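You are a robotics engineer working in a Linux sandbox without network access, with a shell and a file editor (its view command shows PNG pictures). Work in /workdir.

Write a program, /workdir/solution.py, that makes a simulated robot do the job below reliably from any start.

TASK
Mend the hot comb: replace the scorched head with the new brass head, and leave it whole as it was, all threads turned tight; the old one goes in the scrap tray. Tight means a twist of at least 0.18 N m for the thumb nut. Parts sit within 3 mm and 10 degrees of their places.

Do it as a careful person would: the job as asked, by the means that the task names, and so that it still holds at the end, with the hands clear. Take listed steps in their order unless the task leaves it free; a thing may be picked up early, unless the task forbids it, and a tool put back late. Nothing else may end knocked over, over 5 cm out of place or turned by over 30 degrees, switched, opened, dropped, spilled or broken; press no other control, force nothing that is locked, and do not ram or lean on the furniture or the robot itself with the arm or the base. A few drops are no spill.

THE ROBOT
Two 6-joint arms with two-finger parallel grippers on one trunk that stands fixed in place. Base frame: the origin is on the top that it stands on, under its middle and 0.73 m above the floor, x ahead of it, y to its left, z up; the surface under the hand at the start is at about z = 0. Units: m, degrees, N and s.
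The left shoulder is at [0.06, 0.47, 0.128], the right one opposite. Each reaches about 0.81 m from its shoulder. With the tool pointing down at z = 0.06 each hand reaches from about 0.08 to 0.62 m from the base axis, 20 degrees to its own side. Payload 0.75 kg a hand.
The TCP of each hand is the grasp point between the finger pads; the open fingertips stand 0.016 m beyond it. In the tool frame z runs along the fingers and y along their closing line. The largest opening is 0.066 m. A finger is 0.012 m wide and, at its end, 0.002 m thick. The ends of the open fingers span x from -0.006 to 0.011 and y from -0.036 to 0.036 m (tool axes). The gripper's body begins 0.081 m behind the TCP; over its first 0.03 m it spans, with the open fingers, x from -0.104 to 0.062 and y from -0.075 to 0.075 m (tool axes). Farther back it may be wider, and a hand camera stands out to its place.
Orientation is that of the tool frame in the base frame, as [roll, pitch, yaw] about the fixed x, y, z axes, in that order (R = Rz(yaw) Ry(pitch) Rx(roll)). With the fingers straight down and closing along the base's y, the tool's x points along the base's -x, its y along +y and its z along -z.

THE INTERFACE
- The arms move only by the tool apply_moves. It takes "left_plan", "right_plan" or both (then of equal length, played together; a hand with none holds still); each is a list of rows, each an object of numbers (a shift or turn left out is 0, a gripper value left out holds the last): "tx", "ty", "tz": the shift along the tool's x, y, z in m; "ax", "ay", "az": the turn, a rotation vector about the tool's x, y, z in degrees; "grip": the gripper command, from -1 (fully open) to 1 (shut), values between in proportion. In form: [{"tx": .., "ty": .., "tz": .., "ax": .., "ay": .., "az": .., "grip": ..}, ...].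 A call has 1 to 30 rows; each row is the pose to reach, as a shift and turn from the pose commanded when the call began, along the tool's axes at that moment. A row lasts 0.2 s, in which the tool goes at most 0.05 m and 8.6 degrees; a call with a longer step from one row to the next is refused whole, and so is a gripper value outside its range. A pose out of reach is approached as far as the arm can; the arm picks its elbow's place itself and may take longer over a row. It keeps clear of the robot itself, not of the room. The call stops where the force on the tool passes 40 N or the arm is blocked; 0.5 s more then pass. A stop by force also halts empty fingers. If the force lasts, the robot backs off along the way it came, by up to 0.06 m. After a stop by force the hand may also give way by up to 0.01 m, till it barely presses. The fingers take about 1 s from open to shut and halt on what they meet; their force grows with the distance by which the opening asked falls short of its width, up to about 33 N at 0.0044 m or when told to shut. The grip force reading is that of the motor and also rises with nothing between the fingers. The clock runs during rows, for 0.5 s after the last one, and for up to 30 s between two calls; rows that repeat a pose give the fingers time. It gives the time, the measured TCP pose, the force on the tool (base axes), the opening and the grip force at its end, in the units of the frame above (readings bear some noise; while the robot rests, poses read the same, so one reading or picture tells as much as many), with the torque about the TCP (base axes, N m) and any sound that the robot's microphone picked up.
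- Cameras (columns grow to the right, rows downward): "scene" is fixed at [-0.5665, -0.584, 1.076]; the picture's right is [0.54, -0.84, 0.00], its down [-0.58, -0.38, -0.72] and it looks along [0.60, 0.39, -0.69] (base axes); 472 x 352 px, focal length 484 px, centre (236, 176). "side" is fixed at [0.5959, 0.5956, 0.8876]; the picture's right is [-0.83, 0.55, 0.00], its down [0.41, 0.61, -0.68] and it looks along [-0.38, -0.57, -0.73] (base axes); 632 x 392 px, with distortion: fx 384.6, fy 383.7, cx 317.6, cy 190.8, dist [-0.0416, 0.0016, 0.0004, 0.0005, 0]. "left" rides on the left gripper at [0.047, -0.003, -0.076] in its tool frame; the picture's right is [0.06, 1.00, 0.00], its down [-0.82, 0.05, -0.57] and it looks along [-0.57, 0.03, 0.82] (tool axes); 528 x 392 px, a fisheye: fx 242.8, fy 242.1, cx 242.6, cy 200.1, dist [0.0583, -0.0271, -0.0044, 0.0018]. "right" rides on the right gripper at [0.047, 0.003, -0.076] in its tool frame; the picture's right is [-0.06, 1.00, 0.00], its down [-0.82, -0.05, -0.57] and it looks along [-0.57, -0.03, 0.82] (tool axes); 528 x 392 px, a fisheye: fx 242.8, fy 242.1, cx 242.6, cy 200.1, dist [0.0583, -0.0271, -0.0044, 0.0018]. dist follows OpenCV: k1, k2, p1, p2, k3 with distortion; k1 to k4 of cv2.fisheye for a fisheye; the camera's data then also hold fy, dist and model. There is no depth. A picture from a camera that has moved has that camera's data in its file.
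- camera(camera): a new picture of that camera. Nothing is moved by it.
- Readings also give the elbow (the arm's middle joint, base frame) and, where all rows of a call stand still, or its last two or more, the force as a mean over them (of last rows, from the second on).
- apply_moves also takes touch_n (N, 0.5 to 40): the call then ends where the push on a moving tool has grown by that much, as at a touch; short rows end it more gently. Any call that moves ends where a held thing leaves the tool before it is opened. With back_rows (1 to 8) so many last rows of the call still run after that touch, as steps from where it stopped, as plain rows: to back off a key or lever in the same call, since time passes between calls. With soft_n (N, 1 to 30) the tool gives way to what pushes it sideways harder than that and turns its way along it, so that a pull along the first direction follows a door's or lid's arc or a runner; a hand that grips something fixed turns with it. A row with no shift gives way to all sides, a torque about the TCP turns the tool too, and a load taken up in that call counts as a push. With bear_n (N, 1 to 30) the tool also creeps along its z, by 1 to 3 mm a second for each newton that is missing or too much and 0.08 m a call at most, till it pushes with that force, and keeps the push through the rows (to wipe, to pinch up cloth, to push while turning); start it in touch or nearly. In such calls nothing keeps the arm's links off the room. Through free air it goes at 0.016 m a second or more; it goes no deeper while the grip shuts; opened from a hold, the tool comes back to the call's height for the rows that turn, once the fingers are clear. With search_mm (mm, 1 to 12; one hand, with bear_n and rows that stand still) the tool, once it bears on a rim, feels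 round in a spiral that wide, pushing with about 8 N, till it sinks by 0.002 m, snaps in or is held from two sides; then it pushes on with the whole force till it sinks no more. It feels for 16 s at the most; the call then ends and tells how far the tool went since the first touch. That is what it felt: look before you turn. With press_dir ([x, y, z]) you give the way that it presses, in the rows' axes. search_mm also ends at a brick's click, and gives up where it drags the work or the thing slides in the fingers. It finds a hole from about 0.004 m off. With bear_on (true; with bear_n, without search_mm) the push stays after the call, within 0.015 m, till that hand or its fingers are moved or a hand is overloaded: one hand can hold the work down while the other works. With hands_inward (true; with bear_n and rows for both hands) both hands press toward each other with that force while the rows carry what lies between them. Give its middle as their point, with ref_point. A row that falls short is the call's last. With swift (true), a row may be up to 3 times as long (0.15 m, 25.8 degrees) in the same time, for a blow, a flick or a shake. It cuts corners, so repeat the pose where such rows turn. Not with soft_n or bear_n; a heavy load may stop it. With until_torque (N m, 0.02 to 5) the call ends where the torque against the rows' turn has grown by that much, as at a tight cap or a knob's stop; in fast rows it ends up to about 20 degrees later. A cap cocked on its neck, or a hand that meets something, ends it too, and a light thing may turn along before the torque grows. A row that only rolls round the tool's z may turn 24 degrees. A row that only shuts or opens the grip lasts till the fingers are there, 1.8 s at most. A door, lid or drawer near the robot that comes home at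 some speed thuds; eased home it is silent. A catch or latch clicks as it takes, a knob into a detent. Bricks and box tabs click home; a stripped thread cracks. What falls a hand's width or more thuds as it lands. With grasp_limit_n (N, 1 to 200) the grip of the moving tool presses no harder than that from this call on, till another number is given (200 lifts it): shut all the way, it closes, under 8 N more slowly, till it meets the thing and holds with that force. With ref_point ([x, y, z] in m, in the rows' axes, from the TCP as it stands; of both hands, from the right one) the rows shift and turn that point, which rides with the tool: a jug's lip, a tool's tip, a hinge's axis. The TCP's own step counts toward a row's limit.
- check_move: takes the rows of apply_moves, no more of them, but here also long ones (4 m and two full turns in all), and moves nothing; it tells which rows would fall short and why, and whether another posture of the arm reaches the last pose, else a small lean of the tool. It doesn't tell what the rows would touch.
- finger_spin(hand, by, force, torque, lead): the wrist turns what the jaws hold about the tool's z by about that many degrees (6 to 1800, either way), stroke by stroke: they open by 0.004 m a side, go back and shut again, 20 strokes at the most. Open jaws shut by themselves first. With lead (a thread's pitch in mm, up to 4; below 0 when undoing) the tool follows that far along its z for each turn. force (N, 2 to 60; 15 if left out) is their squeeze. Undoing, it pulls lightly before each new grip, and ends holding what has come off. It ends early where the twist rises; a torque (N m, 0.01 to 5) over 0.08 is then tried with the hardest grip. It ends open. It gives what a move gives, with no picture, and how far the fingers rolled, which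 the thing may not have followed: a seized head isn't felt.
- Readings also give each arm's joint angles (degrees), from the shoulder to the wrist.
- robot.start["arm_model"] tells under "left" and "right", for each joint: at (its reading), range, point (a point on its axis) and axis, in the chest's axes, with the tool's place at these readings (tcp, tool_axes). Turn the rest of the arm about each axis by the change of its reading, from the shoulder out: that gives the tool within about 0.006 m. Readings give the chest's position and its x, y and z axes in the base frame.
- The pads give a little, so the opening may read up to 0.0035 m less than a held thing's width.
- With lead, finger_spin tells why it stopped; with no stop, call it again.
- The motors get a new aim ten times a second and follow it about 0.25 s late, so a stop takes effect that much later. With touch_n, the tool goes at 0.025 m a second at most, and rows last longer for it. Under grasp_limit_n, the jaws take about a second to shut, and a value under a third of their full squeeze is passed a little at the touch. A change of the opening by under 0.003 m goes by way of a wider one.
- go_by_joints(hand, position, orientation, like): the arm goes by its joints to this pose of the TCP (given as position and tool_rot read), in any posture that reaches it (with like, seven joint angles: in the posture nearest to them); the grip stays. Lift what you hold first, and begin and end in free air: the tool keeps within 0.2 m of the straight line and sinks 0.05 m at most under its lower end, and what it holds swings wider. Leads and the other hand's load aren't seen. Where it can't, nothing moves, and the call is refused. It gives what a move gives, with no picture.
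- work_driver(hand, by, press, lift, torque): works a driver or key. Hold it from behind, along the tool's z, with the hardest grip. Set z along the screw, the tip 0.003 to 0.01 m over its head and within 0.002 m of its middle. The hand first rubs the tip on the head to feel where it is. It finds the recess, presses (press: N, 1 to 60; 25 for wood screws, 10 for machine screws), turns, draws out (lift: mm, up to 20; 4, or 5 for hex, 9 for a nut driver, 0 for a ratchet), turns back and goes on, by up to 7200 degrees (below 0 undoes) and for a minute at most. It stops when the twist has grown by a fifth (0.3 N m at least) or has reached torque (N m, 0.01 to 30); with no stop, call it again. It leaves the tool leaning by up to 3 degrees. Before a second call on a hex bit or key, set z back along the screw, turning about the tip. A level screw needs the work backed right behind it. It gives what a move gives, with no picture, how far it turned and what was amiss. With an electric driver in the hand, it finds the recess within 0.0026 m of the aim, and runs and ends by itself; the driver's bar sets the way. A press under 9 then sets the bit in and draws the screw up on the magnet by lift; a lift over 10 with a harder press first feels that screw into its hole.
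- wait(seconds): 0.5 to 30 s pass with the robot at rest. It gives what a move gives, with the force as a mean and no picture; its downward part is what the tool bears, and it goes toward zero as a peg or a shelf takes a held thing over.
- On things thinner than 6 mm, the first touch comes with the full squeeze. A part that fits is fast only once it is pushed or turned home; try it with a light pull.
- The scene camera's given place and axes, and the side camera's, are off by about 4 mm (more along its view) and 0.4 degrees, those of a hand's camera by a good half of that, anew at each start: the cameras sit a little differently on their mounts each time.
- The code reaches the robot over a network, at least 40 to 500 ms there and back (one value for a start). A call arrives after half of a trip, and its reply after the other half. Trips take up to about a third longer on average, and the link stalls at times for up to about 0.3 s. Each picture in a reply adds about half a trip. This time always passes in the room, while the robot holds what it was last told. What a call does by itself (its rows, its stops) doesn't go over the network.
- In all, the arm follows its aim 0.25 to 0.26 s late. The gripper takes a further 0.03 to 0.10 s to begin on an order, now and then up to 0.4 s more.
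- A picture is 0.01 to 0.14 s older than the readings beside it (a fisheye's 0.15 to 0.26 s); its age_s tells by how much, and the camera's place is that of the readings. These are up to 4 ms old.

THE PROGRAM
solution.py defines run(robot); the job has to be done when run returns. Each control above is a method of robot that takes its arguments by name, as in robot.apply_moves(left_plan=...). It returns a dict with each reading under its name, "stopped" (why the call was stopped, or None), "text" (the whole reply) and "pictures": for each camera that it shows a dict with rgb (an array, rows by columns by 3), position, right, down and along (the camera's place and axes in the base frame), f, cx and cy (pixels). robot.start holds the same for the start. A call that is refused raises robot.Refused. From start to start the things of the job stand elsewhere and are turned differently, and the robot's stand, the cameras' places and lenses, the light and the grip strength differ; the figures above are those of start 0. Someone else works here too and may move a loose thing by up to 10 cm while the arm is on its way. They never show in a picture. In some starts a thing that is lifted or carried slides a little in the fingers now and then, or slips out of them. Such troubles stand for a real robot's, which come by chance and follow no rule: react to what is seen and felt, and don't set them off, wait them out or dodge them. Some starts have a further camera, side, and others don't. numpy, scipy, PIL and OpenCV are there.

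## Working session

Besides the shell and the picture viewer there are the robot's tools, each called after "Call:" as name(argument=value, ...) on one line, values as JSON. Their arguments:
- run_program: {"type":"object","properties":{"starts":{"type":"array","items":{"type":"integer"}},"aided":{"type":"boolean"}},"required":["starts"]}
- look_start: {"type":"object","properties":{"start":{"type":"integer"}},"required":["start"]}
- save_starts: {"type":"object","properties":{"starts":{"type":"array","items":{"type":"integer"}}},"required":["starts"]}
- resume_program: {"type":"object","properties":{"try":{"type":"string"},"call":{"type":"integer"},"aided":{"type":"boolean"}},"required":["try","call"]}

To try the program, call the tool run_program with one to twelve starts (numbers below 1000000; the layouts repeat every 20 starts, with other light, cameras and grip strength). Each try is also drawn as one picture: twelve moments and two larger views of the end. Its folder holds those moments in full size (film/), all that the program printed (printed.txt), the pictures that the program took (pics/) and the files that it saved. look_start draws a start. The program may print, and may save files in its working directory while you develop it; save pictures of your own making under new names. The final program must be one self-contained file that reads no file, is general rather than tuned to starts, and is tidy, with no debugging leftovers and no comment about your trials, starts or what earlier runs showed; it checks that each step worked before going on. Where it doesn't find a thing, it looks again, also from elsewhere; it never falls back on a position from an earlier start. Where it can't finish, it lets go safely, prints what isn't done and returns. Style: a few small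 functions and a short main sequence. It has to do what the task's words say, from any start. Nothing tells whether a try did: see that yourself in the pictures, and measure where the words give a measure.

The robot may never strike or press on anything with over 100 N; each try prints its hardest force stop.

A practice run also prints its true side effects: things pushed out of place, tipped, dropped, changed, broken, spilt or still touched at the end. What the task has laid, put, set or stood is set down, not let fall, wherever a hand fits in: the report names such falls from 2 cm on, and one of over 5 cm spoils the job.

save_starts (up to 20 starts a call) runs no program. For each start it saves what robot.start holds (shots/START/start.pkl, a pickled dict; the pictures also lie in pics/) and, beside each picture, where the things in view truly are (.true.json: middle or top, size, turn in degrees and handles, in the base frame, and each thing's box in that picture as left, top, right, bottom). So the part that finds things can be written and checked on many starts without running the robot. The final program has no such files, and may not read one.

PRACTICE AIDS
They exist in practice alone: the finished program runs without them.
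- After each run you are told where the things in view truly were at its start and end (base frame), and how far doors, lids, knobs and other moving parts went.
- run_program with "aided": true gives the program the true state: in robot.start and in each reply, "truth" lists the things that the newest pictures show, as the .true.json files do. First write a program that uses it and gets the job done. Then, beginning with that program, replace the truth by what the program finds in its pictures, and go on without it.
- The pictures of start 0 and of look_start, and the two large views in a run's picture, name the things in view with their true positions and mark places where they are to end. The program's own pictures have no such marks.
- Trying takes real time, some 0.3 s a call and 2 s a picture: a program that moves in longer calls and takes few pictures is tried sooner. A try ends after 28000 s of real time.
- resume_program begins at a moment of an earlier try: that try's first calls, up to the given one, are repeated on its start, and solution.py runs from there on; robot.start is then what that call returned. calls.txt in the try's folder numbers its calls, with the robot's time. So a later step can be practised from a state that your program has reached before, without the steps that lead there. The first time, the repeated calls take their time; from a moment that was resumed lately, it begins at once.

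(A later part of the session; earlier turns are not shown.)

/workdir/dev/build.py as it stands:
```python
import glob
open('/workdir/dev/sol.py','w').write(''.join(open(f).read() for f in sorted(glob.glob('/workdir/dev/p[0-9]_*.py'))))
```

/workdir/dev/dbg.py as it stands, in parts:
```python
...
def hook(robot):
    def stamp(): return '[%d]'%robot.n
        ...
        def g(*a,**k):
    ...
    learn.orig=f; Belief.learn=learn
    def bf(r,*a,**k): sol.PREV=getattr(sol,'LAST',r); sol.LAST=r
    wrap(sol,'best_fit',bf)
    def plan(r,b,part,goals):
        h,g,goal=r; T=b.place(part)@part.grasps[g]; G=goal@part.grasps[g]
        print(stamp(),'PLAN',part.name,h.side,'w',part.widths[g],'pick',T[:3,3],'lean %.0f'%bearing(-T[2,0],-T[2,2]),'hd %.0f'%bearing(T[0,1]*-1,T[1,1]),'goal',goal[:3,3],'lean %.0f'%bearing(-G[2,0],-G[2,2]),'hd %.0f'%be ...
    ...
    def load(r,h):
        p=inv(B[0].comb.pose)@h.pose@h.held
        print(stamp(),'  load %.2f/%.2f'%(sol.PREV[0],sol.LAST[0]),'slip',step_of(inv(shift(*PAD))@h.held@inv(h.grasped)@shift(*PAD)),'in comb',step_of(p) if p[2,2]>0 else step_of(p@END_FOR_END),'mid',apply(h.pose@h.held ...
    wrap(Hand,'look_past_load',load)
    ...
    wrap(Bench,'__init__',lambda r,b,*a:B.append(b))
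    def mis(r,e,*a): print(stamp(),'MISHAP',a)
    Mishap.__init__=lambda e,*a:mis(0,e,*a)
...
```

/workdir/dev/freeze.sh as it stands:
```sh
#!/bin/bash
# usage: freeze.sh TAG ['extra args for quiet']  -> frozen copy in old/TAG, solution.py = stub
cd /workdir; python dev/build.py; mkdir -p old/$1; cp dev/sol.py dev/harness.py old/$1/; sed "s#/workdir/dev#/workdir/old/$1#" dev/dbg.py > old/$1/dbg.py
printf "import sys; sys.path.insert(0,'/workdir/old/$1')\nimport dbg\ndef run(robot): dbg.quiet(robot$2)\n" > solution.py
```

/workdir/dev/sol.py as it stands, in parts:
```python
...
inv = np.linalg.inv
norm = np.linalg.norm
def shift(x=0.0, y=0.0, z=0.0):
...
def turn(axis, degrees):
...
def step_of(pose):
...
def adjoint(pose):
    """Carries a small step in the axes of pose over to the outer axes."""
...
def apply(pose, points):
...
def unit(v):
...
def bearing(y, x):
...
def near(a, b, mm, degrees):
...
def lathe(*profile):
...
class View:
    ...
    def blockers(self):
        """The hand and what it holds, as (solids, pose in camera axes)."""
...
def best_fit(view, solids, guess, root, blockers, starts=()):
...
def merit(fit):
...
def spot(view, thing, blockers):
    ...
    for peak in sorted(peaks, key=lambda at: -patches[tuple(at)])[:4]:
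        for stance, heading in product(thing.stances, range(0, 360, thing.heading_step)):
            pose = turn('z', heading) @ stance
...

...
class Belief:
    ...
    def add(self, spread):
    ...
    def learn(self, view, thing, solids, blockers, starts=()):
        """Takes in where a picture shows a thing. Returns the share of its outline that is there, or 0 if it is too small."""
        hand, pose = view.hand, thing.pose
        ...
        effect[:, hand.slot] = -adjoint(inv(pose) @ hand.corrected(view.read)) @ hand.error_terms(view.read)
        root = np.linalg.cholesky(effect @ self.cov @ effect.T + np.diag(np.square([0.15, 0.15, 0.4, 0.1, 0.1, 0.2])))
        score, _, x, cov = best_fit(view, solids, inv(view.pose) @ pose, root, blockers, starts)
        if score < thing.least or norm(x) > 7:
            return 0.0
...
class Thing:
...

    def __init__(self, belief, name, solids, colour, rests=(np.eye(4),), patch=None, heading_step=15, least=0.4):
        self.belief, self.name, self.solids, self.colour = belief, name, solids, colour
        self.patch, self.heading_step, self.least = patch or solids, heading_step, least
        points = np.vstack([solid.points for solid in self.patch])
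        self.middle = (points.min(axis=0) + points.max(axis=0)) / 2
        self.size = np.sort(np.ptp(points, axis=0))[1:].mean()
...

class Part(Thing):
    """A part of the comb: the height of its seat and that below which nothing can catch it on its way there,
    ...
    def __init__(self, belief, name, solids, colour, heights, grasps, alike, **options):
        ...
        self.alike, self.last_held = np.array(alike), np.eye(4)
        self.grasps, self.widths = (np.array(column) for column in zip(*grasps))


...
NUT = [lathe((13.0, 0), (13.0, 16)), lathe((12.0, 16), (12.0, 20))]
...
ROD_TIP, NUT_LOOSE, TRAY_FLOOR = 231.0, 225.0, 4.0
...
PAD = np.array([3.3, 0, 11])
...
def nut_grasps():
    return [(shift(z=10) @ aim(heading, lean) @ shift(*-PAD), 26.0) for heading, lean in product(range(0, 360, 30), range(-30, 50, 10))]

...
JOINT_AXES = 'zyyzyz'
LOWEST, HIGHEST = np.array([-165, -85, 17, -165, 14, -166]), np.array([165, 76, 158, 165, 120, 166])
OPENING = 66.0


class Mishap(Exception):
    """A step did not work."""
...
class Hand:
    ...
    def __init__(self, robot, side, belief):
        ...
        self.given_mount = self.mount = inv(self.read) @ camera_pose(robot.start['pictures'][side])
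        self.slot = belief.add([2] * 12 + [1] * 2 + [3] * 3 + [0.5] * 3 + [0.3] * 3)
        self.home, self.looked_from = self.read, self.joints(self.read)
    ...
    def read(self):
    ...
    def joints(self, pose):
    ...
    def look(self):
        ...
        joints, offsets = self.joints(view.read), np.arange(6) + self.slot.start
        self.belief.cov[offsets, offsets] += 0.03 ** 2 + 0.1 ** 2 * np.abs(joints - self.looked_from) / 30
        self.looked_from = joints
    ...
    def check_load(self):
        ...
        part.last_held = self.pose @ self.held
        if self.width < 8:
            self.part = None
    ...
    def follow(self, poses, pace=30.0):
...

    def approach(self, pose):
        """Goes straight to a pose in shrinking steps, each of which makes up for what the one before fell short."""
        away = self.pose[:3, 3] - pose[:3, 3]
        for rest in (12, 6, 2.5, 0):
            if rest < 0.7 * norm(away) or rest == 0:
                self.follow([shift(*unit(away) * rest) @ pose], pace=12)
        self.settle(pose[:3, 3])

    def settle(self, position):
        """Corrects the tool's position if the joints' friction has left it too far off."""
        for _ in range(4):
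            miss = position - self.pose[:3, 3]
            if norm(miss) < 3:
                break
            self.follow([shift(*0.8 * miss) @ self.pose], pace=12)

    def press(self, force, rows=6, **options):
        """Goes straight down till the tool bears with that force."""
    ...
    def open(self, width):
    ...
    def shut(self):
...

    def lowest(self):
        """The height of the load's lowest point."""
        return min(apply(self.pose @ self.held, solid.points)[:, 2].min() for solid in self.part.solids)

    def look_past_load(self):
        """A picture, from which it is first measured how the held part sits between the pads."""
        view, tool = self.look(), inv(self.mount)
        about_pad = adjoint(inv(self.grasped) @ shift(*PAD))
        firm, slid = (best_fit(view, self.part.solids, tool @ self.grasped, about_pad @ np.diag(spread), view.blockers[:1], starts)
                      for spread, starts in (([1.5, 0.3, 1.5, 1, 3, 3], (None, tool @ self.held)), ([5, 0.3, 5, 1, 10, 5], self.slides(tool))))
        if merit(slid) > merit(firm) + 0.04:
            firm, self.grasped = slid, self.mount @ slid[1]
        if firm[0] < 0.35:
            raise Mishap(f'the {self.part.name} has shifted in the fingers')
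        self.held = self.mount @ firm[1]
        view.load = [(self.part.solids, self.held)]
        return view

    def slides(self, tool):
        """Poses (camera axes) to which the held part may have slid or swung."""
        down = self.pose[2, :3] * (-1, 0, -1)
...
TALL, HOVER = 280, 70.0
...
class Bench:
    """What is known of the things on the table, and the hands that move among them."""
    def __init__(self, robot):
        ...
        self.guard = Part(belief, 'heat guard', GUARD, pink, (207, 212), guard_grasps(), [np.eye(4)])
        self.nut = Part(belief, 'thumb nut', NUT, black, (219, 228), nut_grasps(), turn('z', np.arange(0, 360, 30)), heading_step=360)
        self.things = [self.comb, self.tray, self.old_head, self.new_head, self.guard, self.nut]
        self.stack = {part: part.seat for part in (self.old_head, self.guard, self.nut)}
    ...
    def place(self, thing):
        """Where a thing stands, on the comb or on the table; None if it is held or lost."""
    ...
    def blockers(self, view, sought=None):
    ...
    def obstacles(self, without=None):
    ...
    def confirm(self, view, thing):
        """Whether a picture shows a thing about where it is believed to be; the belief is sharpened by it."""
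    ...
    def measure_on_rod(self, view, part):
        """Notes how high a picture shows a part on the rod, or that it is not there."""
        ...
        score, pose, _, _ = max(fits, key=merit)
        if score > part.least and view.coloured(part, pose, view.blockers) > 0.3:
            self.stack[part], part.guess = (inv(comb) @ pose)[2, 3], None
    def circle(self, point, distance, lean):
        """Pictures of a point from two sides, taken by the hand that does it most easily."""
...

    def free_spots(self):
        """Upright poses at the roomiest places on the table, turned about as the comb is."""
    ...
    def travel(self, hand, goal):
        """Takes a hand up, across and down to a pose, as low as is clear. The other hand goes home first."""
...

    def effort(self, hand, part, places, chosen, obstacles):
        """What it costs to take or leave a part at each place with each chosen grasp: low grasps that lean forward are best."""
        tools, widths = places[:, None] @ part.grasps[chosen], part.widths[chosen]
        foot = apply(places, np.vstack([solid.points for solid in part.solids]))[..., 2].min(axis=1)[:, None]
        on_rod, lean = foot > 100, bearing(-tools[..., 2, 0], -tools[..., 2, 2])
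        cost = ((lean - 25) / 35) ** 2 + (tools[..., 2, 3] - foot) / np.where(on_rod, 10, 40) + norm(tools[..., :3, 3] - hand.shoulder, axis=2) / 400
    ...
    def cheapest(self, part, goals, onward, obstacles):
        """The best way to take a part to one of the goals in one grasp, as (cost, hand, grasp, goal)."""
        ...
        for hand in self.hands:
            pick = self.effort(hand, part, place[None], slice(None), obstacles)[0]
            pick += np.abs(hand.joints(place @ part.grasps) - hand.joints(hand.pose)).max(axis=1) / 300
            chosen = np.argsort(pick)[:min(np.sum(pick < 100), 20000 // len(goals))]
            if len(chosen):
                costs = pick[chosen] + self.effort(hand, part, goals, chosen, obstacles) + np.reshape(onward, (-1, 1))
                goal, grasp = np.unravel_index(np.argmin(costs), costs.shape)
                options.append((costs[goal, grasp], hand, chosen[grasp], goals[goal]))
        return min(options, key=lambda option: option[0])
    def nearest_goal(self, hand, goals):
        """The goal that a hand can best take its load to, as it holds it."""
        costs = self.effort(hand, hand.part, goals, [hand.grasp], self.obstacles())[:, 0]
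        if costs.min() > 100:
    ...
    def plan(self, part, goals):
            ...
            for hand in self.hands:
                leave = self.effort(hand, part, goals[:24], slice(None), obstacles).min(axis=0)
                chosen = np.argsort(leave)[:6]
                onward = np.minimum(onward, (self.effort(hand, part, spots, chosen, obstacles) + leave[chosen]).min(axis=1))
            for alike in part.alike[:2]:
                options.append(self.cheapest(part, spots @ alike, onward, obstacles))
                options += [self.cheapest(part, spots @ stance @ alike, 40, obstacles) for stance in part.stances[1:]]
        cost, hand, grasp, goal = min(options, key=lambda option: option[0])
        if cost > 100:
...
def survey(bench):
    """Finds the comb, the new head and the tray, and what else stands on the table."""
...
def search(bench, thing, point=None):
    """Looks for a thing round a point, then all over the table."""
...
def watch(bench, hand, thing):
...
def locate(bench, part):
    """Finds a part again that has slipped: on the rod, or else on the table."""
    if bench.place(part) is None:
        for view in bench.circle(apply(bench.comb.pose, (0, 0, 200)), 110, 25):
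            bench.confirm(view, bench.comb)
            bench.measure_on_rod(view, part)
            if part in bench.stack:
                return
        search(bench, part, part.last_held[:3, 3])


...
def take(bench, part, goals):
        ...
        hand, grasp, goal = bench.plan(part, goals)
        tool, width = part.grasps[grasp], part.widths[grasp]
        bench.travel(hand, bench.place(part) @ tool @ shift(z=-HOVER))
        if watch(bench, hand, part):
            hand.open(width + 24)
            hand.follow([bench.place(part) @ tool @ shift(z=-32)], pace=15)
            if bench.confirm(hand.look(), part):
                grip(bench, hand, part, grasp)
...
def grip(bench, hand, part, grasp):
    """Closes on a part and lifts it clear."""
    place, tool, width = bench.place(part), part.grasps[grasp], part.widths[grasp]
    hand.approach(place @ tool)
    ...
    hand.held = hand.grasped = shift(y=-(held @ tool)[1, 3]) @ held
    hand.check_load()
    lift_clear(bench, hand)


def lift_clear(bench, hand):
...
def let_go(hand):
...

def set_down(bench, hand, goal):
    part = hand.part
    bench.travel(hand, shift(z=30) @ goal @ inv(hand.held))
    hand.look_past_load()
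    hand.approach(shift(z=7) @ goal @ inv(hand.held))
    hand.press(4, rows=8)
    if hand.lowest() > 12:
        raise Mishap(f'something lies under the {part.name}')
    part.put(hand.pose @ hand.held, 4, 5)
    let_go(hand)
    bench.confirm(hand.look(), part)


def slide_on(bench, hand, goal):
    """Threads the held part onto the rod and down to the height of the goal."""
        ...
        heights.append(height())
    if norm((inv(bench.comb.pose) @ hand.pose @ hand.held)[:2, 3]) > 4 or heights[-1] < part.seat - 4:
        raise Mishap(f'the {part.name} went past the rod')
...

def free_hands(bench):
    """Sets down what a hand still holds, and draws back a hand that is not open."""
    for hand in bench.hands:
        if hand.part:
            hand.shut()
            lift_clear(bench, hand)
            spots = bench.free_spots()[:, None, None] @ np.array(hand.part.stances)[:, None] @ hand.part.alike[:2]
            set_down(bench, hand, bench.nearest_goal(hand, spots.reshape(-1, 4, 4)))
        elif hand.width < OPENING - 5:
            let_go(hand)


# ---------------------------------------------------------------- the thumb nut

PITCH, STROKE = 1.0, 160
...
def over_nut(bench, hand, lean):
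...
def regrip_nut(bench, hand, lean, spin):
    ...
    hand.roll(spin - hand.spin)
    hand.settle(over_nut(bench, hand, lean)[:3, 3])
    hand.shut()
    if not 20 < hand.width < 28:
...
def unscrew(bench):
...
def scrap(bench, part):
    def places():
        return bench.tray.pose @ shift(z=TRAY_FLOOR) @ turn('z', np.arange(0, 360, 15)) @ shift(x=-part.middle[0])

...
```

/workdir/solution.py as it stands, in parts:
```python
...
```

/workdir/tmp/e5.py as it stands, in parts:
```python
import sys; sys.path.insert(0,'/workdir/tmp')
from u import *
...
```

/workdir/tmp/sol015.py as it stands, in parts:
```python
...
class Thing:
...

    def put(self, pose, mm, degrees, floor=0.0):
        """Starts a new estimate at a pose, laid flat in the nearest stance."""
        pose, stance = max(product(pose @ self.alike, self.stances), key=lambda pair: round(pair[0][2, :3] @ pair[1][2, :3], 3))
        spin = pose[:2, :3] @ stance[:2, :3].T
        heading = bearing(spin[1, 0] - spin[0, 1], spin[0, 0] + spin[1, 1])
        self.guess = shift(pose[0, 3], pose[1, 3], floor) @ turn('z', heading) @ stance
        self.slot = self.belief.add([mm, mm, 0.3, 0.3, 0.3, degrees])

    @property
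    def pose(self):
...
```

```bash
cd /workdir; cat > tmp/g1.py <<'E'
import sys; sys.path.insert(0,'/workdir/tmp')
from ed import *
# ---- things
sub(T,"""        root = np.linalg.cholesky(effect @ self.cov @ effect.T + np.diag(np.square([0.15, 0.15, 0.4, 0.1, 0.1, 0.2])))
""","""        doubt = 0.2 * ((inv(pose) @ view.pose)[:3, 3] - thing.middle) / thing.size
        noise = np.diag(np.square([0.15, 0.15, 0.4, 0.1, 0.1, 0.2])) + block_diag(np.outer(doubt, doubt), np.zeros((3, 3)))
        root = np.linalg.cholesky(effect @ self.cov @ effect.T + noise)
""")
swap(T,'put','''
    def put(self, pose, mm, degrees, floor=0.0):
        """Starts a new estimate at a pose, laid flat in the nearest stance."""
        pose, stance = max(product(pose @ self.alike, self.stances), key=lambda pair: round(pair[0][2, :3] @ pair[1][2, :3], 3))
        spin = pose[:2, :3] @ stance[:2, :3].T
        heading = bearing(spin[1, 0] - spin[0, 1], spin[0, 0] + spin[1, 1])
        self.guess = shift(pose[0, 3], pose[1, 3], floor) @ turn('z', heading) @ stance
        self.slot = self.belief.add([mm, mm, 0.3, 0.3, 0.3, degrees])
''')
sub(T,"""        self.grasps, self.widths = (np.array(column) for column in zip(*grasps))
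""","""        self.grasps = np.array(grasps, GRASP)
""")
sub(T,"""class Part(Thing):""","""GRASP = np.dtype([('tool', float, (4, 4)), ('width', float)])


class Part(Thing):""")
sub(T,"""        points = np.vstack([solid.points for solid in self.patch])
""","""        self.points = np.vstack([solid.points for solid in solids])
        points = np.vstack([solid.points for solid in self.patch])
""")
# ---- hand
sub(H,"[165, 76, 158, 165, 120, 166]","[165, 76, 150, 165, 120, 166]")
sub(H,"[3] * 3 + [0.5] * 3 + [0.3] * 3","[3] * 3 + [0.8] * 3 + [0.3] * 3")
sub(H,"0.03 ** 2 + 0.1 ** 2 *","0.03 ** 2 + 0.17 ** 2 *")
sub(H,"OPENING = 66.0\n","OPENING = 66.0\nSLIDES = [([1.5, 0.3, 1.5, 1, 3, 3], 0.0), ([5, 0.3, 5, 1, 10, 5], 0.04), ([18, 0.3, 18, 1, 25, 8], 0.1)]\n")
sub(H,"if self.width < 8:","if self.width < 2:")
swap(H,'approach','''
    def approach(self, pose):
        """Goes straight to a pose in shrinking steps, each of which makes up for what the one before fell short.
        Where something holds the tool up, it stops and takes the push off."""
        away, owed = self.pose[:3, 3] - pose[:3, 3], np.zeros(3)
        stops = [shift(*unit(away) * rest) @ pose for rest in (12, 6, 2.5) if rest < 0.7 * norm(away)] + [pose]
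        for _ in range(len(stops) + 4):
            target = stops.pop(0) if stops else shift(*0.8 * (pose - self.pose)[:3, 3]) @ self.pose
            self.follow([target], pace=12)
            owed += (target - self.pose)[:3, 3]
            if norm(owed) > 18:
                return self.follow([shift(*-0.7 * owed) @ self.pose], pace=12)
            if not stops and norm((pose - self.pose)[:3, 3]) < 3:
                return
''')
swap(H,'settle','''
    def lower(self):
        """Sinks till the load bears on something."""
        for _ in range(8):
            height = self.pose[2, 3]
            self.press(4, rows=8)
            if self.pose[2, 3] > height - 9:
                return
''')
swap(H,'lowest','''
    def lowest(self):
        """The height of the load's lowest point."""
        return apply(self.pose @ self.held, self.part.points)[:, 2].min()
''')
s=open(H).read(); s=s[:s.index('    def look_past_load')]+'''    def look_past_load(self):
        """A picture, from which it is first measured how the held part sits between the pads."""
        view, tool = self.look(), inv(self.mount)
        about_pad = adjoint(inv(self.grasped) @ shift(*PAD))
        fits = [best_fit(view, self.part.solids, tool @ self.grasped, about_pad @ np.diag(spread), view.blockers[:1], [tool @ self.held])
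                for spread, _ in SLIDES]
        slide = np.argmax([merit(fit) - doubt for fit, (_, doubt) in zip(fits, SLIDES)])
        seen = fits[slide][0] > self.part.least
        if seen:
            self.held = self.mount @ fits[slide][1]
            self.grasped = self.held if slide else self.grasped
        if not (seen and near(self.grasp['tool'] @ shift(*PAD), inv(self.held) @ shift(*PAD), 14, 20)):
            raise Mishap(f'the {self.part.name} has shifted in the fingers')
        view.load = [(self.part.solids, self.held)]
        return view
'''; open(H,'w').write(s)
# ---- bench
sub(B,"""    def effort(self, hand, part, places, chosen, obstacles):
        \"\"\"What it costs to take or leave a part at each place with each chosen grasp: low grasps that lean forward are best.\"\"\"
        tools, widths = places[:, None] @ part.grasps[chosen], part.widths[chosen]
        foot = apply(places, np.vstack([solid.points for solid in part.solids]))[..., 2].min(axis=1)[:, None]
""","""    def effort(self, hand, part, places, grasps, obstacles):
        \"\"\"What it costs to take or leave a part at each place with each grasp: low grasps that lean forward are best.\"\"\"
        tools, widths = places[:, None] @ grasps['tool'], grasps['width']
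        foot = apply(places, part.points)[..., 2].min(axis=1)[:, None]
""")
sub(B,"""            pick = self.effort(hand, part, place[None], slice(None), obstacles)[0]
            pick += np.abs(hand.joints(place @ part.grasps) - hand.joints(hand.pose)).max(axis=1) / 300
""","""            pick = self.effort(hand, part, place[None], part.grasps, obstacles)[0]
            pick += np.abs(hand.joints(place @ part.grasps['tool']) - hand.joints(hand.pose)).max(axis=1) / 300
""")
sub(B,"self.effort(hand, part, goals, chosen, obstacles)","self.effort(hand, part, goals, part.grasps[chosen], obstacles)")
sub(B,"hand, chosen[grasp], goals[goal]","hand, part.grasps[chosen[grasp]], goals[goal]")
sub(B,"self.effort(hand, hand.part, goals, [hand.grasp], self.obstacles())","self.effort(hand, hand.part, goals, np.array([(inv(hand.held), hand.width)], GRASP), self.obstacles())")
sub(B,"goals[:24], slice(None), obstacles","goals[:24], part.grasps, obstacles")
sub(B,"self.effort(hand, part, spots, chosen, obstacles)","self.effort(hand, part, spots, part.grasps[chosen], obstacles)")
sub(B,"""    def free_spots(self):""","""    def shun(self, point):
        \"\"\"Notes that something stands at a point of the table.\"\"\"
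        self.clutter = np.vstack([self.clutter, lathe((30, 0), (30, point[2])).wire + point * (1, 1, 0)])

    def free_spots(self):""")
# ---- job
sub(J,"""    if bench.place(part) is None:
        for view in bench.circle(apply(bench.comb.pose, (0, 0, 200)), 110, 25):
            bench.confirm(view, bench.comb)
            bench.measure_on_rod(view, part)
            if part in bench.stack:
                return
        search(bench, part, part.last_held[:3, 3])
""","""    if bench.place(part) is None:
        for view in bench.circle(apply(bench.comb.pose, (0, 0, 200)), 110, 25):
            bench.confirm(view, bench.comb)
            bench.measure_on_rod(view, part)
            if part in bench.stack:
                return
        search(bench, part, apply(part.last_held, part.middle))
""")
sub(J,"""        tool, width = part.grasps[grasp], part.widths[grasp]
        bench.travel(hand, bench.place(part) @ tool @ shift(z=-HOVER))
        if watch(bench, hand, part):
            hand.open(width + 24)
            hand.follow([bench.place(part) @ tool @ shift(z=-32)], pace=15)
""","""        bench.travel(hand, bench.place(part) @ grasp['tool'] @ shift(z=-HOVER))
        if watch(bench, hand, part):
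            hand.open(grasp['width'] + 24)
            hand.follow([bench.place(part) @ grasp['tool'] @ shift(z=-32)], pace=15)
""")
sub(J,"place, tool, width = bench.place(part), part.grasps[grasp], part.widths[grasp]","place, tool, width = bench.place(part), grasp['tool'], grasp['width']")
sub(J,"""    hand.check_load()
    lift_clear(bench, hand)
""","""    hand.check_load()
    lift_clear(bench, hand, 20)
    hand.look_past_load()
""")
swap(J,'lift_clear','''
def off_rod(bench, hand):
    """How far the load's bore is from the axis of the rod."""
    return norm((inv(bench.comb.pose) @ hand.pose @ hand.held)[:2, 3])


def lift_clear(bench, hand, gap):
    """Raises the load straight up, off the rod or the table."""
    rise = gap + (ROD_TIP if off_rod(bench, hand) < 40 else 10) - hand.lowest()
    if rise > 5:
        hand.follow(shift(z=np.linspace(0, rise, int(rise / 10) + 2)[1:]) @ hand.pose, pace=10)
''')
swap(J,'set_down','''
def set_down(bench, hand, goal):
    part, floor = hand.part, apply(goal, hand.part.points)[:, 2].min()
    bench.travel(hand, shift(z=30) @ goal @ inv(hand.held))
    hand.look_past_load()
    hand.approach(shift(z=7) @ goal @ inv(hand.held))
    hand.lower()
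    if hand.lowest() > floor + 10:
        bench.shun(apply(hand.pose @ hand.held, part.middle))
        raise Mishap(f'something lies under the {part.name}')
    part.put(hand.pose @ hand.held, 4, 5, floor)
    let_go(hand)
    bench.confirm(hand.look(), part)
''')
sub(J,"if norm((inv(bench.comb.pose) @ hand.pose @ hand.held)[:2, 3]) > 4 or","if off_rod(bench, hand) > 4 or")
swap(J,'free_hands','''
def free_hands(bench):
    """Lowers what a hand still holds by touch, down the rod if it is well on it or else onto a free spot, and opens the hands."""
    for hand in bench.hands:
        if hand.part:
            hand.shut()
            if off_rod(bench, hand) > 4 or hand.lowest() > 212:
                lift_clear(bench, hand, 60)
                spots = bench.free_spots()[:, None, None] @ np.array(hand.part.stances)[:, None] @ hand.part.alike[:2]
                bench.travel(hand, shift(z=60) @ bench.nearest_goal(hand, spots.reshape(-1, 4, 4)) @ inv(hand.held))
            hand.lower()
        if hand.width < OPENING - 5:
            let_go(hand)
''')
sub(J,"""    hand.settle(over_nut(bench, hand, lean)[:3, 3])
""","""    miss = (over_nut(bench, hand, lean) - hand.pose)[:3, 3]
    if norm(miss) > 3:
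        hand.approach(shift(*0.8 * miss) @ hand.pose)
""")
E
python tmp/g1.py && python dev/build.py && grep -n "widths\|\.grasp\b" dev/sol.py dev/dbg.py
```

```text
dev/sol.py:538:        self.part = self.grasp = self.grasped = self.held = None
dev/sol.py:716:        if not (seen and near(self.grasp['tool'] @ shift(*PAD), inv(self.held) @ shift(*PAD), 14, 20)):
dev/sol.py:869:        tools, widths = places[:, None] @ grasps['tool'], grasps['width']
dev/sol.py:873:        cost[(tools[..., 2, 2] > -0.45) | (on_rod & (widths > 40))] = np.inf
dev/sol.py:874:        for width in np.unique(widths):
dev/sol.py:875:            these = np.isfinite(cost) & (widths == width)
dev/sol.py:994:    hand.part, hand.grasp, part.guess = part, grasp, None
dev/dbg.py:29:        print(stamp(),'PLAN',part.name,h.side,'w',part.widths[g],'pick',T[:3,3],'lean %.0f'%bearing(-T[2,0],-T[2,2]),'hd %.0f'%bearing(T[0,1]*-1,T[1,1]),'goal',goal[:3,3],'lean %.0f'%bearing(-G[2,0],-G[2,2]),'hd %.0f'%bearing(G[0,1]*-1,G[1,1]),'direct' if any(np.array_equal(goal,w) for w in goals) else 'DETOUR')
```

```bash
cd /workdir; python - <<'E'
import sys; sys.path.insert(0,'/workdir/tmp')
from ed import *
sub(J,"hand.approach(shift(*0.8 * miss) @ hand.pose)","hand.approach(shift(*miss) @ hand.pose)")
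sub(H,"""                return self.follow([shift(*-0.7 * owed) @ self.pose], pace=12)
            if not stops and norm((pose - self.pose)[:3, 3]) < 3:
                return
""","""                self.follow([shift(*-0.7 * owed) @ self.pose], pace=12)
                break
            if not stops and norm((pose - self.pose)[:3, 3]) < 3:
                break
""")
D='/workdir/dev/dbg.py'
sub(D,"T=b.place(part)@part.grasps[g]; G=goal@part.grasps[g]","T=b.place(part)@g['tool']; G=goal@g['tool']")
sub(D,"part.widths[g]","g['width']")
sub(D,"def bf(r,*a,**k): sol.PREV=getattr(sol,'LAST',r); sol.LAST=r","sol.HIST=[]\n    def bf(r,*a,**k): sol.HIST=sol.HIST[-2:]+[r[0]]; sol.LAST=r")
sub(D,"'  load %.2f/%.2f'%(sol.PREV[0],sol.LAST[0]),'slip',step_of(inv(shift(*PAD))@h.held@inv(h.grasped)@shift(*PAD))","'  load %.2f/%.2f/%.2f'%tuple(sol.HIST),'slip',step_of(inv(shift(*PAD))@h.held@h.grasp['tool']@shift(*PAD))")
sub(D,"def mis(r,e,*a): print(stamp(),'MISHAP',a)","def mis(r,e,*a): print(stamp(),'MISHAP',a,np.round(sol.HIST,2).tolist() if 'shifted' in a[0] else '')")
E
python dev/build.py; cat > tmp/f1.py <<'E'
from u import *
ims=[]
for e in recs('018_start[67][02]'):
    if e['kind']=='see' and e['thing']=='thumb nut' or e['kind']=='load' and e['part']=='thumb nut' and e['n']%3==0:
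        v=view_of(e); p=wire(v,NUT,e['after'] if e['kind']=='see' else inv(e['mount'])@e['held'])
        x0,y0=np.maximum(p.min(0)-12,0).astype(int); x1,y1=(p.max(0)+12).astype(int)
        im=draw(v,[],(x0,y0,min(x1,528),min(y1,392)),260,text=f"{e['start']}/{e['n']}")
        ims.append((255*(im/255.)**0.55).astype(np.uint8))
sheet(ims[:14])
E
cd tmp; python f1.py
```

```text
(no output)
```

View /workdir/tmp/a.png

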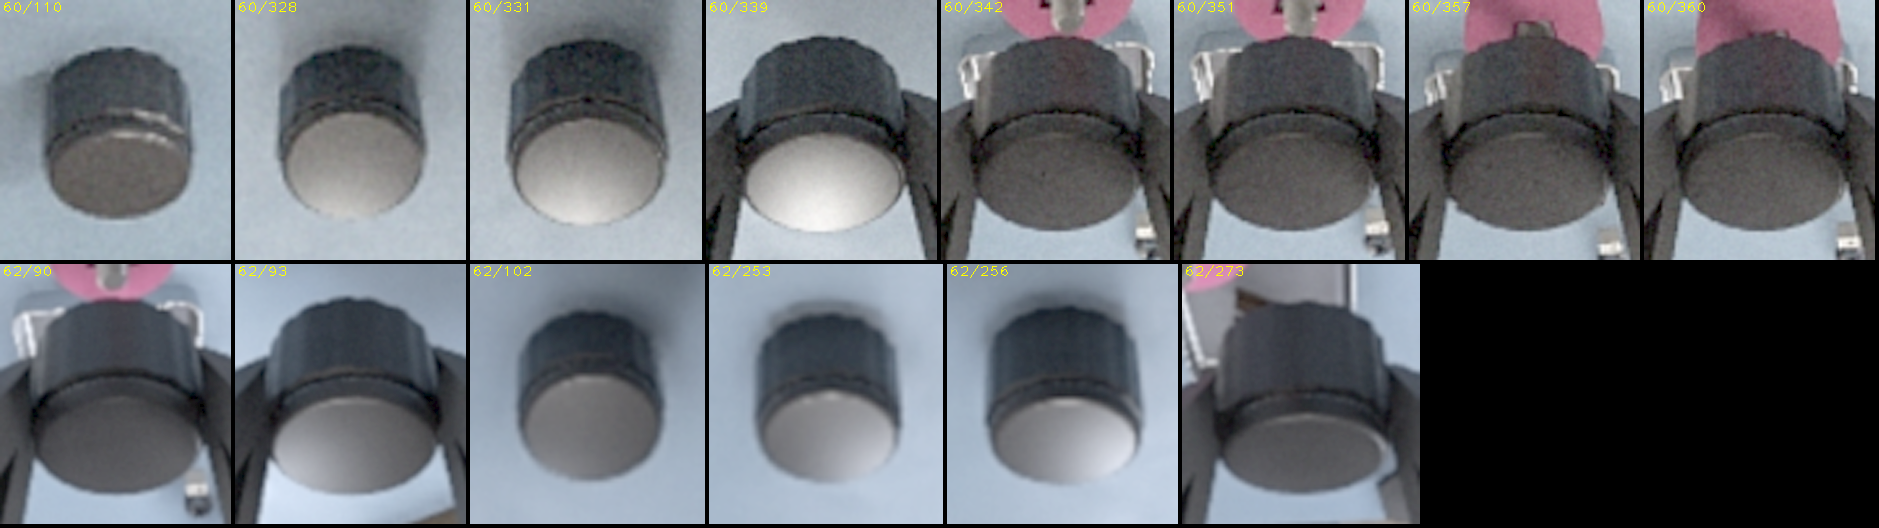

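```bash
cd /workdir; python - <<'E'
import sys; sys.path.insert(0,'/workdir/tmp')
from ed import *
sub(T,"for heading, lean in product(range(0, 360, 30), range(-30, 50, 10))]","for heading, lean in product(range(0, 360, 30), range(-180, 180, 10))]")
sub(B,"nut_grasps(), turn('z', np.arange(0, 360, 30)), heading_step=360)","nut_grasps(), turn('z', np.arange(0, 360, 30)),\n                        rests=turn('y', [0, 90, 180]))")
sub(B,"cost[(tools[..., 2, 2] > -0.45) | (on_rod & (widths > 40))] = np.inf","cost[(tools[..., 2, 2] > -0.45) | (np.abs(tools[..., 2, 1]) > 0.3) | (on_rod & (widths > 40))] = np.inf")
sub(B,"""                options.append(self.cheapest(part, spots @ alike, onward, obstacles))
                options += [self.cheapest(part, spots @ stance @ alike, 40, obstacles) for stance in part.stances[1:]]
""","""                options += [self.cheapest(part, spots @ stance @ alike, 40 * k if k else onward, obstacles)
                            for k, stance in enumerate(part.stances)]
""")
sub(T,"rests=(np.eye(4),), patch=None, heading_step=15, least=0.4):","rests=(np.eye(4),), patch=None):")
sub(T,"        self.patch, self.heading_step, self.least = patch or solids, heading_step, least\n","        self.patch = patch or solids\n")
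sub(T,"score < thing.least","score < SEEN")
sub(T,"Returns the share of its outline that is there, or 0 if it is too small.","Returns the share of its outline that is there, or 0 if that is too small.")
sub(H,"> self.part.least","> SEEN")
sub(B,"score > part.least","score > SEEN")
sub(F,"range(0, 360, thing.heading_step)","range(0, 360, 15)")
sub(F,"DRAWS = ","SEEN = 0.4  # the least share of a thing's outline that a picture has to confirm\nDRAWS = ")
E
python dev/build.py; grep -n "least\|heading_step" dev/sol.py
cat >> dev/dbg.py <<'E'

def exp_nut(robot):
    b=Bench(robot); survey(b); nut=b.nut
    def pics(tag):
        p=apply(nut.pose,nut.middle) if nut.guess is not None else 1000*np.array(robot.truth['thumb nut']['centre'])
        for d,l in ((170,0),(70,25)):
            for v in b.circle(p*(1,1,0),d,l): print('[%d] PIC'%robot.n,tag,d,robot.truth['thumb nut'])
    def to(k):
        goals=b.free_spots()@nut.stances[k]
        cost,hand,grasp,goal=b.cheapest(nut,goals,0,b.obstacles(nut)); print('TO',k,cost)
        b.plan=lambda *a:(hand,grasp,goal)
        take(b,nut,goals); del b.plan
        return hand,goal
    unscrew(b)
    for k in (1,2,1,0):
        set_down(b,*to(k)); pics('stance%d'%k)
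    hand,goal=to(0)
    b.travel(hand,shift(z=200)@goal@inv(hand.held)); hand.open(66); hand.look(); pics('dropped')
E
dev/freeze.sh 019 ', fn=dbg.exp_nut'; cat solution.py
```

```text
134:SEEN = 0.4  # the least share of a thing's outline that a picture has to confirm
import sys; sys.path.insert(0,'/workdir/old/019')
import dbg
def run(robot): dbg.quiet(robot, fn=dbg.exp_nut)
```

Call:
run_program(starts=[81,84,87,93], aided=true)

```text
start 81: the program ran to its end; ended at 667 s after 296 calls; force stops 0; side effects: none; picture: runs/019_start81/film.png
truly, at the start (base frame, m): brass head middle [0.174, 0.033, 0.036], turned 121.0 degrees; heat guard middle [0.138, -0.063, 0.213], turned -100.0 degrees; thumb nut middle [0.14, -0.05, 0.229], turned -100.0 degrees; scorched head middle [0.138, -0.063, 0.171], turned -100.0 degrees; scrap top [0.195, 0.194, 0.004], turned -100.0 degrees; black hair swatch middle [0.156, 0.374, 0.009], turned 176.0 degrees; leaflet middle [0.429, 0.19, 0.133], turned -82.0 degrees; scrap tray middle [0.195, 0.194, 0.013], turned -100.0 degrees; peg block middle [0.106, -0.237, 0.017], turned -100.0 degrees
truly, at the end (base frame, m): brass head middle [0.174, 0.033, 0.036], turned 121.0 degrees; heat guard middle [0.136, -0.062, 0.213], turned -106.0 degrees; thumb nut middle [0.161, -0.351, 0.01], turned 78.0 degrees; scorched head middle [0.136, -0.063, 0.171], turned -106.0 degrees; scrap top [0.195, 0.194, 0.004], turned -100.0 degrees; peg block middle [0.106, -0.237, 0.017], turned -100.0 degrees; black hair swatch middle [0.156, 0.374, 0.009], turned 176.0 degrees; leaflet middle [0.429, 0.19, 0.133], turned -82.0 degrees; scrap tray middle [0.195, 0.194, 0.013], turned -100.0 degrees

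start 84: the program did not end by itself; ended at 21749 s after 27803 calls; force stops 0; side effects: none; picture: runs/019_start84/film.png
truly, at the start (base frame, m): brass head middle [0.294, -0.08, 0.036], turned 100.0 degrees; heat guard middle [0.244, -0.027, 0.213], turned -100.0 degrees; thumb nut middle [0.246, -0.015, 0.229], turned -100.0 degrees; scorched head middle [0.244, -0.028, 0.171], turned -100.0 degrees; scrap top [0.301, 0.23, 0.004], turned -100.0 degrees; black hair swatch middle [0.262, 0.41, 0.009], turned 176.0 degrees; scrap tray middle [0.301, 0.23, 0.013], turned -100.0 degrees; leaflet middle [0.529, 0.211, 0.133], turned -89.0 degrees; peg block middle [0.212, -0.201, 0.017], turned -100.0 degrees
truly, at the end (base frame, m): brass head middle [0.294, -0.08, 0.036], turned 100.0 degrees; heat guard middle [0.244, -0.027, 0.213], turned -100.0 degrees; thumb nut middle [0.012, 0.097, 0.01], turned -112.0 degrees; scorched head middle [0.244, -0.028, 0.171], turned -100.0 degrees; scrap top [0.301, 0.23, 0.004], turned -100.0 degrees; peg block middle [0.212, -0.201, 0.017], turned -100.0 degrees

start 87: the program ran to its end; ended at 612 s after 280 calls; force stops 0; side effects: none; picture: runs/019_start87/film.png
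truly, at the start (base frame, m): brass head middle [0.132, -0.204, 0.036], turned -149.0 degrees; heat guard middle [0.244, -0.098, 0.213], turned -100.0 degrees; thumb nut middle [0.246, -0.085, 0.229], turned -100.0 degrees; scorched head middle [0.244, -0.099, 0.171], turned -100.0 degrees; scrap top [0.301, 0.159, 0.004], turned -100.0 degrees; black hair swatch middle [0.262, 0.339, 0.009], turned 176.0 degrees; peg block middle [0.212, -0.272, 0.017], turned -100.0 degrees; scrap tray middle [0.301, 0.159, 0.013], turned -100.0 degrees
truly, at the end (base frame, m): brass head middle [0.132, -0.204, 0.036], turned -149.0 degrees; heat guard middle [0.244, -0.098, 0.213], turned -100.0 degrees; thumb nut middle [0.122, 0.221, 0.01], turned -142.0 degrees; scorched head middle [0.244, -0.099, 0.171], turned -100.0 degrees; scrap top [0.301, 0.159, 0.004], turned -100.0 degrees; scrap tray middle [0.301, 0.159, 0.013], turned -100.0 degrees; black hair swatch middle [0.262, 0.339, 0.009], turned 176.0 degrees; leaflet middle [0.514, 0.115, 0.133], turned -112.0 degrees; peg block middle [0.212, -0.272, 0.017], turned -100.0 degrees

start 93: the program crashed; ended at 546 s after 231 calls; force stops 1, the hardest at 48 N; side effects: hc nut is still touched; picture: runs/019_start93/film.png
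truly, at the start (base frame, m): brass head middle [0.189, -0.231, 0.036], turned 80.0 degrees; heat guard middle [0.173, -0.169, 0.213], turned -100.0 degrees; thumb nut middle [0.175, -0.156, 0.229], turned -100.0 degrees; scorched head middle [0.173, -0.169, 0.171], turned -100.0 degrees; scrap top [0.23, 0.088, 0.004], turned -100.0 degrees; black hair swatch middle [0.191, 0.268, 0.009], turned 176.0 degrees; peg block middle [0.141, -0.343, 0.017], turned -100.0 degrees
truly, at the end (base frame, m): brass head middle [0.189, -0.231, 0.036], turned 80.0 degrees; heat guard middle [0.172, -0.168, 0.213], turned -106.0 degrees; thumb nut middle [0.277, -0.428, 0.039], turned 21.0 degrees; scorched head middle [0.173, -0.169, 0.171], turned -101.0 degrees; scrap top [0.23, 0.088, 0.004], turned -100.0 degrees; peg block middle [0.141, -0.343, 0.017], turned -100.0 degrees; black hair swatch middle [0.191, 0.268, 0.009], turned 176.0 degrees
[231] MISHAP ('stopped in row 2 (right hand): the force on the tool passed its limit at 48 N (the readings are from after the stop); the commanded pose is now t
Traceback (most recent call last):
  File "solution.py", line 3, in run
    def run(robot): dbg.quiet(robot, fn=dbg.exp_nut)
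                    ~~~~~~~~~^^^^^^^^^^^^^^^^^^^^^^^
  File "/workdir/old/019/dbg.py", line 59, in quiet
    with contextlib.redirect_stdout(buf): taped(main,robot,old,upto)
                                          ~~~~~^^^^^^^^^^^^^^^^^^^^^
  File "/workdir/old/019/harness.py", line 42, in taped
    try: fn(t)
         ~~^^^
  File "/workdir/old/019/dbg.py", line 57, in main
    def main(t): hook(t); (fn or sol.run)(t)
                          ~~~~~~~~~~~~~~~^^^
  File "/workdir/old/019/dbg.py", line 78, in exp_nut
    set_down(b,*to(k)); pics('stance%d'%k)
    ~~~~~~~~^^^^^^^^^^
  File "/workdir/old/019/sol.py", line 1026, in set_down
    hand.approach(shift(z=7) @ goal @ inv(hand.held))
    ~~~~~~~~~~~~~^^^^^^^^^^^^^^^^^^^^^^^^^^^^^^^^^^^^
  File "/workdir/old/019/dbg.py", line 12, in g
    r=f(*a,**k); after(r,*a,**k); return r
  File "/workdir/old/019/sol.py", line 672, in approach
    self.follow([target], pace=12)
    ~~~~~~~~~~~^^^^^^^^^^^^^^^^^^^
  File "/workdir/old/019/sol.py", line 663, in follow
    raise Mishap(stopped)
sol.Mishap: stopped in row 2 (right hand): the force on the tool passed its limit at 48 N (the readings are from after the stop); the commanded pose is now the measured one
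```

```bash
cd /workdir; ls -la runs/019_start84 | head; du -sh runs/019_start84; wc -l runs/019_start84/calls.txt; sed -n '200,206p' runs/019_start84/calls.txt | cut -c1-250; tail -n 4 runs/019_start84/calls.txt | cut -c1-400; df -h /workdir | tail -1; ps aux --sort=-%cpu | head -4 | cut -c1-150
```

```text
total 1648
drwxr-xr-x  4 agent agent   4096 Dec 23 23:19 .
drwxr-xr-x 61 agent agent   4096 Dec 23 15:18 ..
-rw-r--r--  1 agent agent 753680 Jan  1  1970 calls.txt
drwxr-xr-x  2 agent agent   4096 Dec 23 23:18 film
-rw-r--r--  1 agent agent 908632 Jan  1  1970 film.png
drwxr-xr-x  2 agent agent   4096 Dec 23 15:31 pics
-rw-r--r--  1 agent agent      0 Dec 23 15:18 printed.txt
-rw-r--r--  1 agent agent    110 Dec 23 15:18 solution.py
17M	runs/019_start84
27803 runs/019_start84/calls.txt
200 407.4 s camera
201 411.5 s apply_moves
202 415.3 s apply_moves
203 417.6 s apply_moves
204 417.7 s camera
205 421.9 s apply_moves
206 425.7 s apply_moves
27800 21746.4 s apply_moves
27801 21747.2 s apply_moves
27802 21748.0 s apply_moves
27803 21748.7 s apply_moves
/dev/vda        252G  3.7G   78G   5% /
USER       PID %CPU %MEM    VSZ   RSS TTY      STAT START   TIME COMMAND
root         1  0.2  0.3  64884 12960 ?        S<Ll 08:41   2:32 /process_api --firecracker-init --addr 0.0.0.0:2024 --max-ws-buffer-size 32768 --bloc
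root      5194  0.0  0.0      0     0 ?        I    15:16   0:05 [kworker/1:1-events]
```

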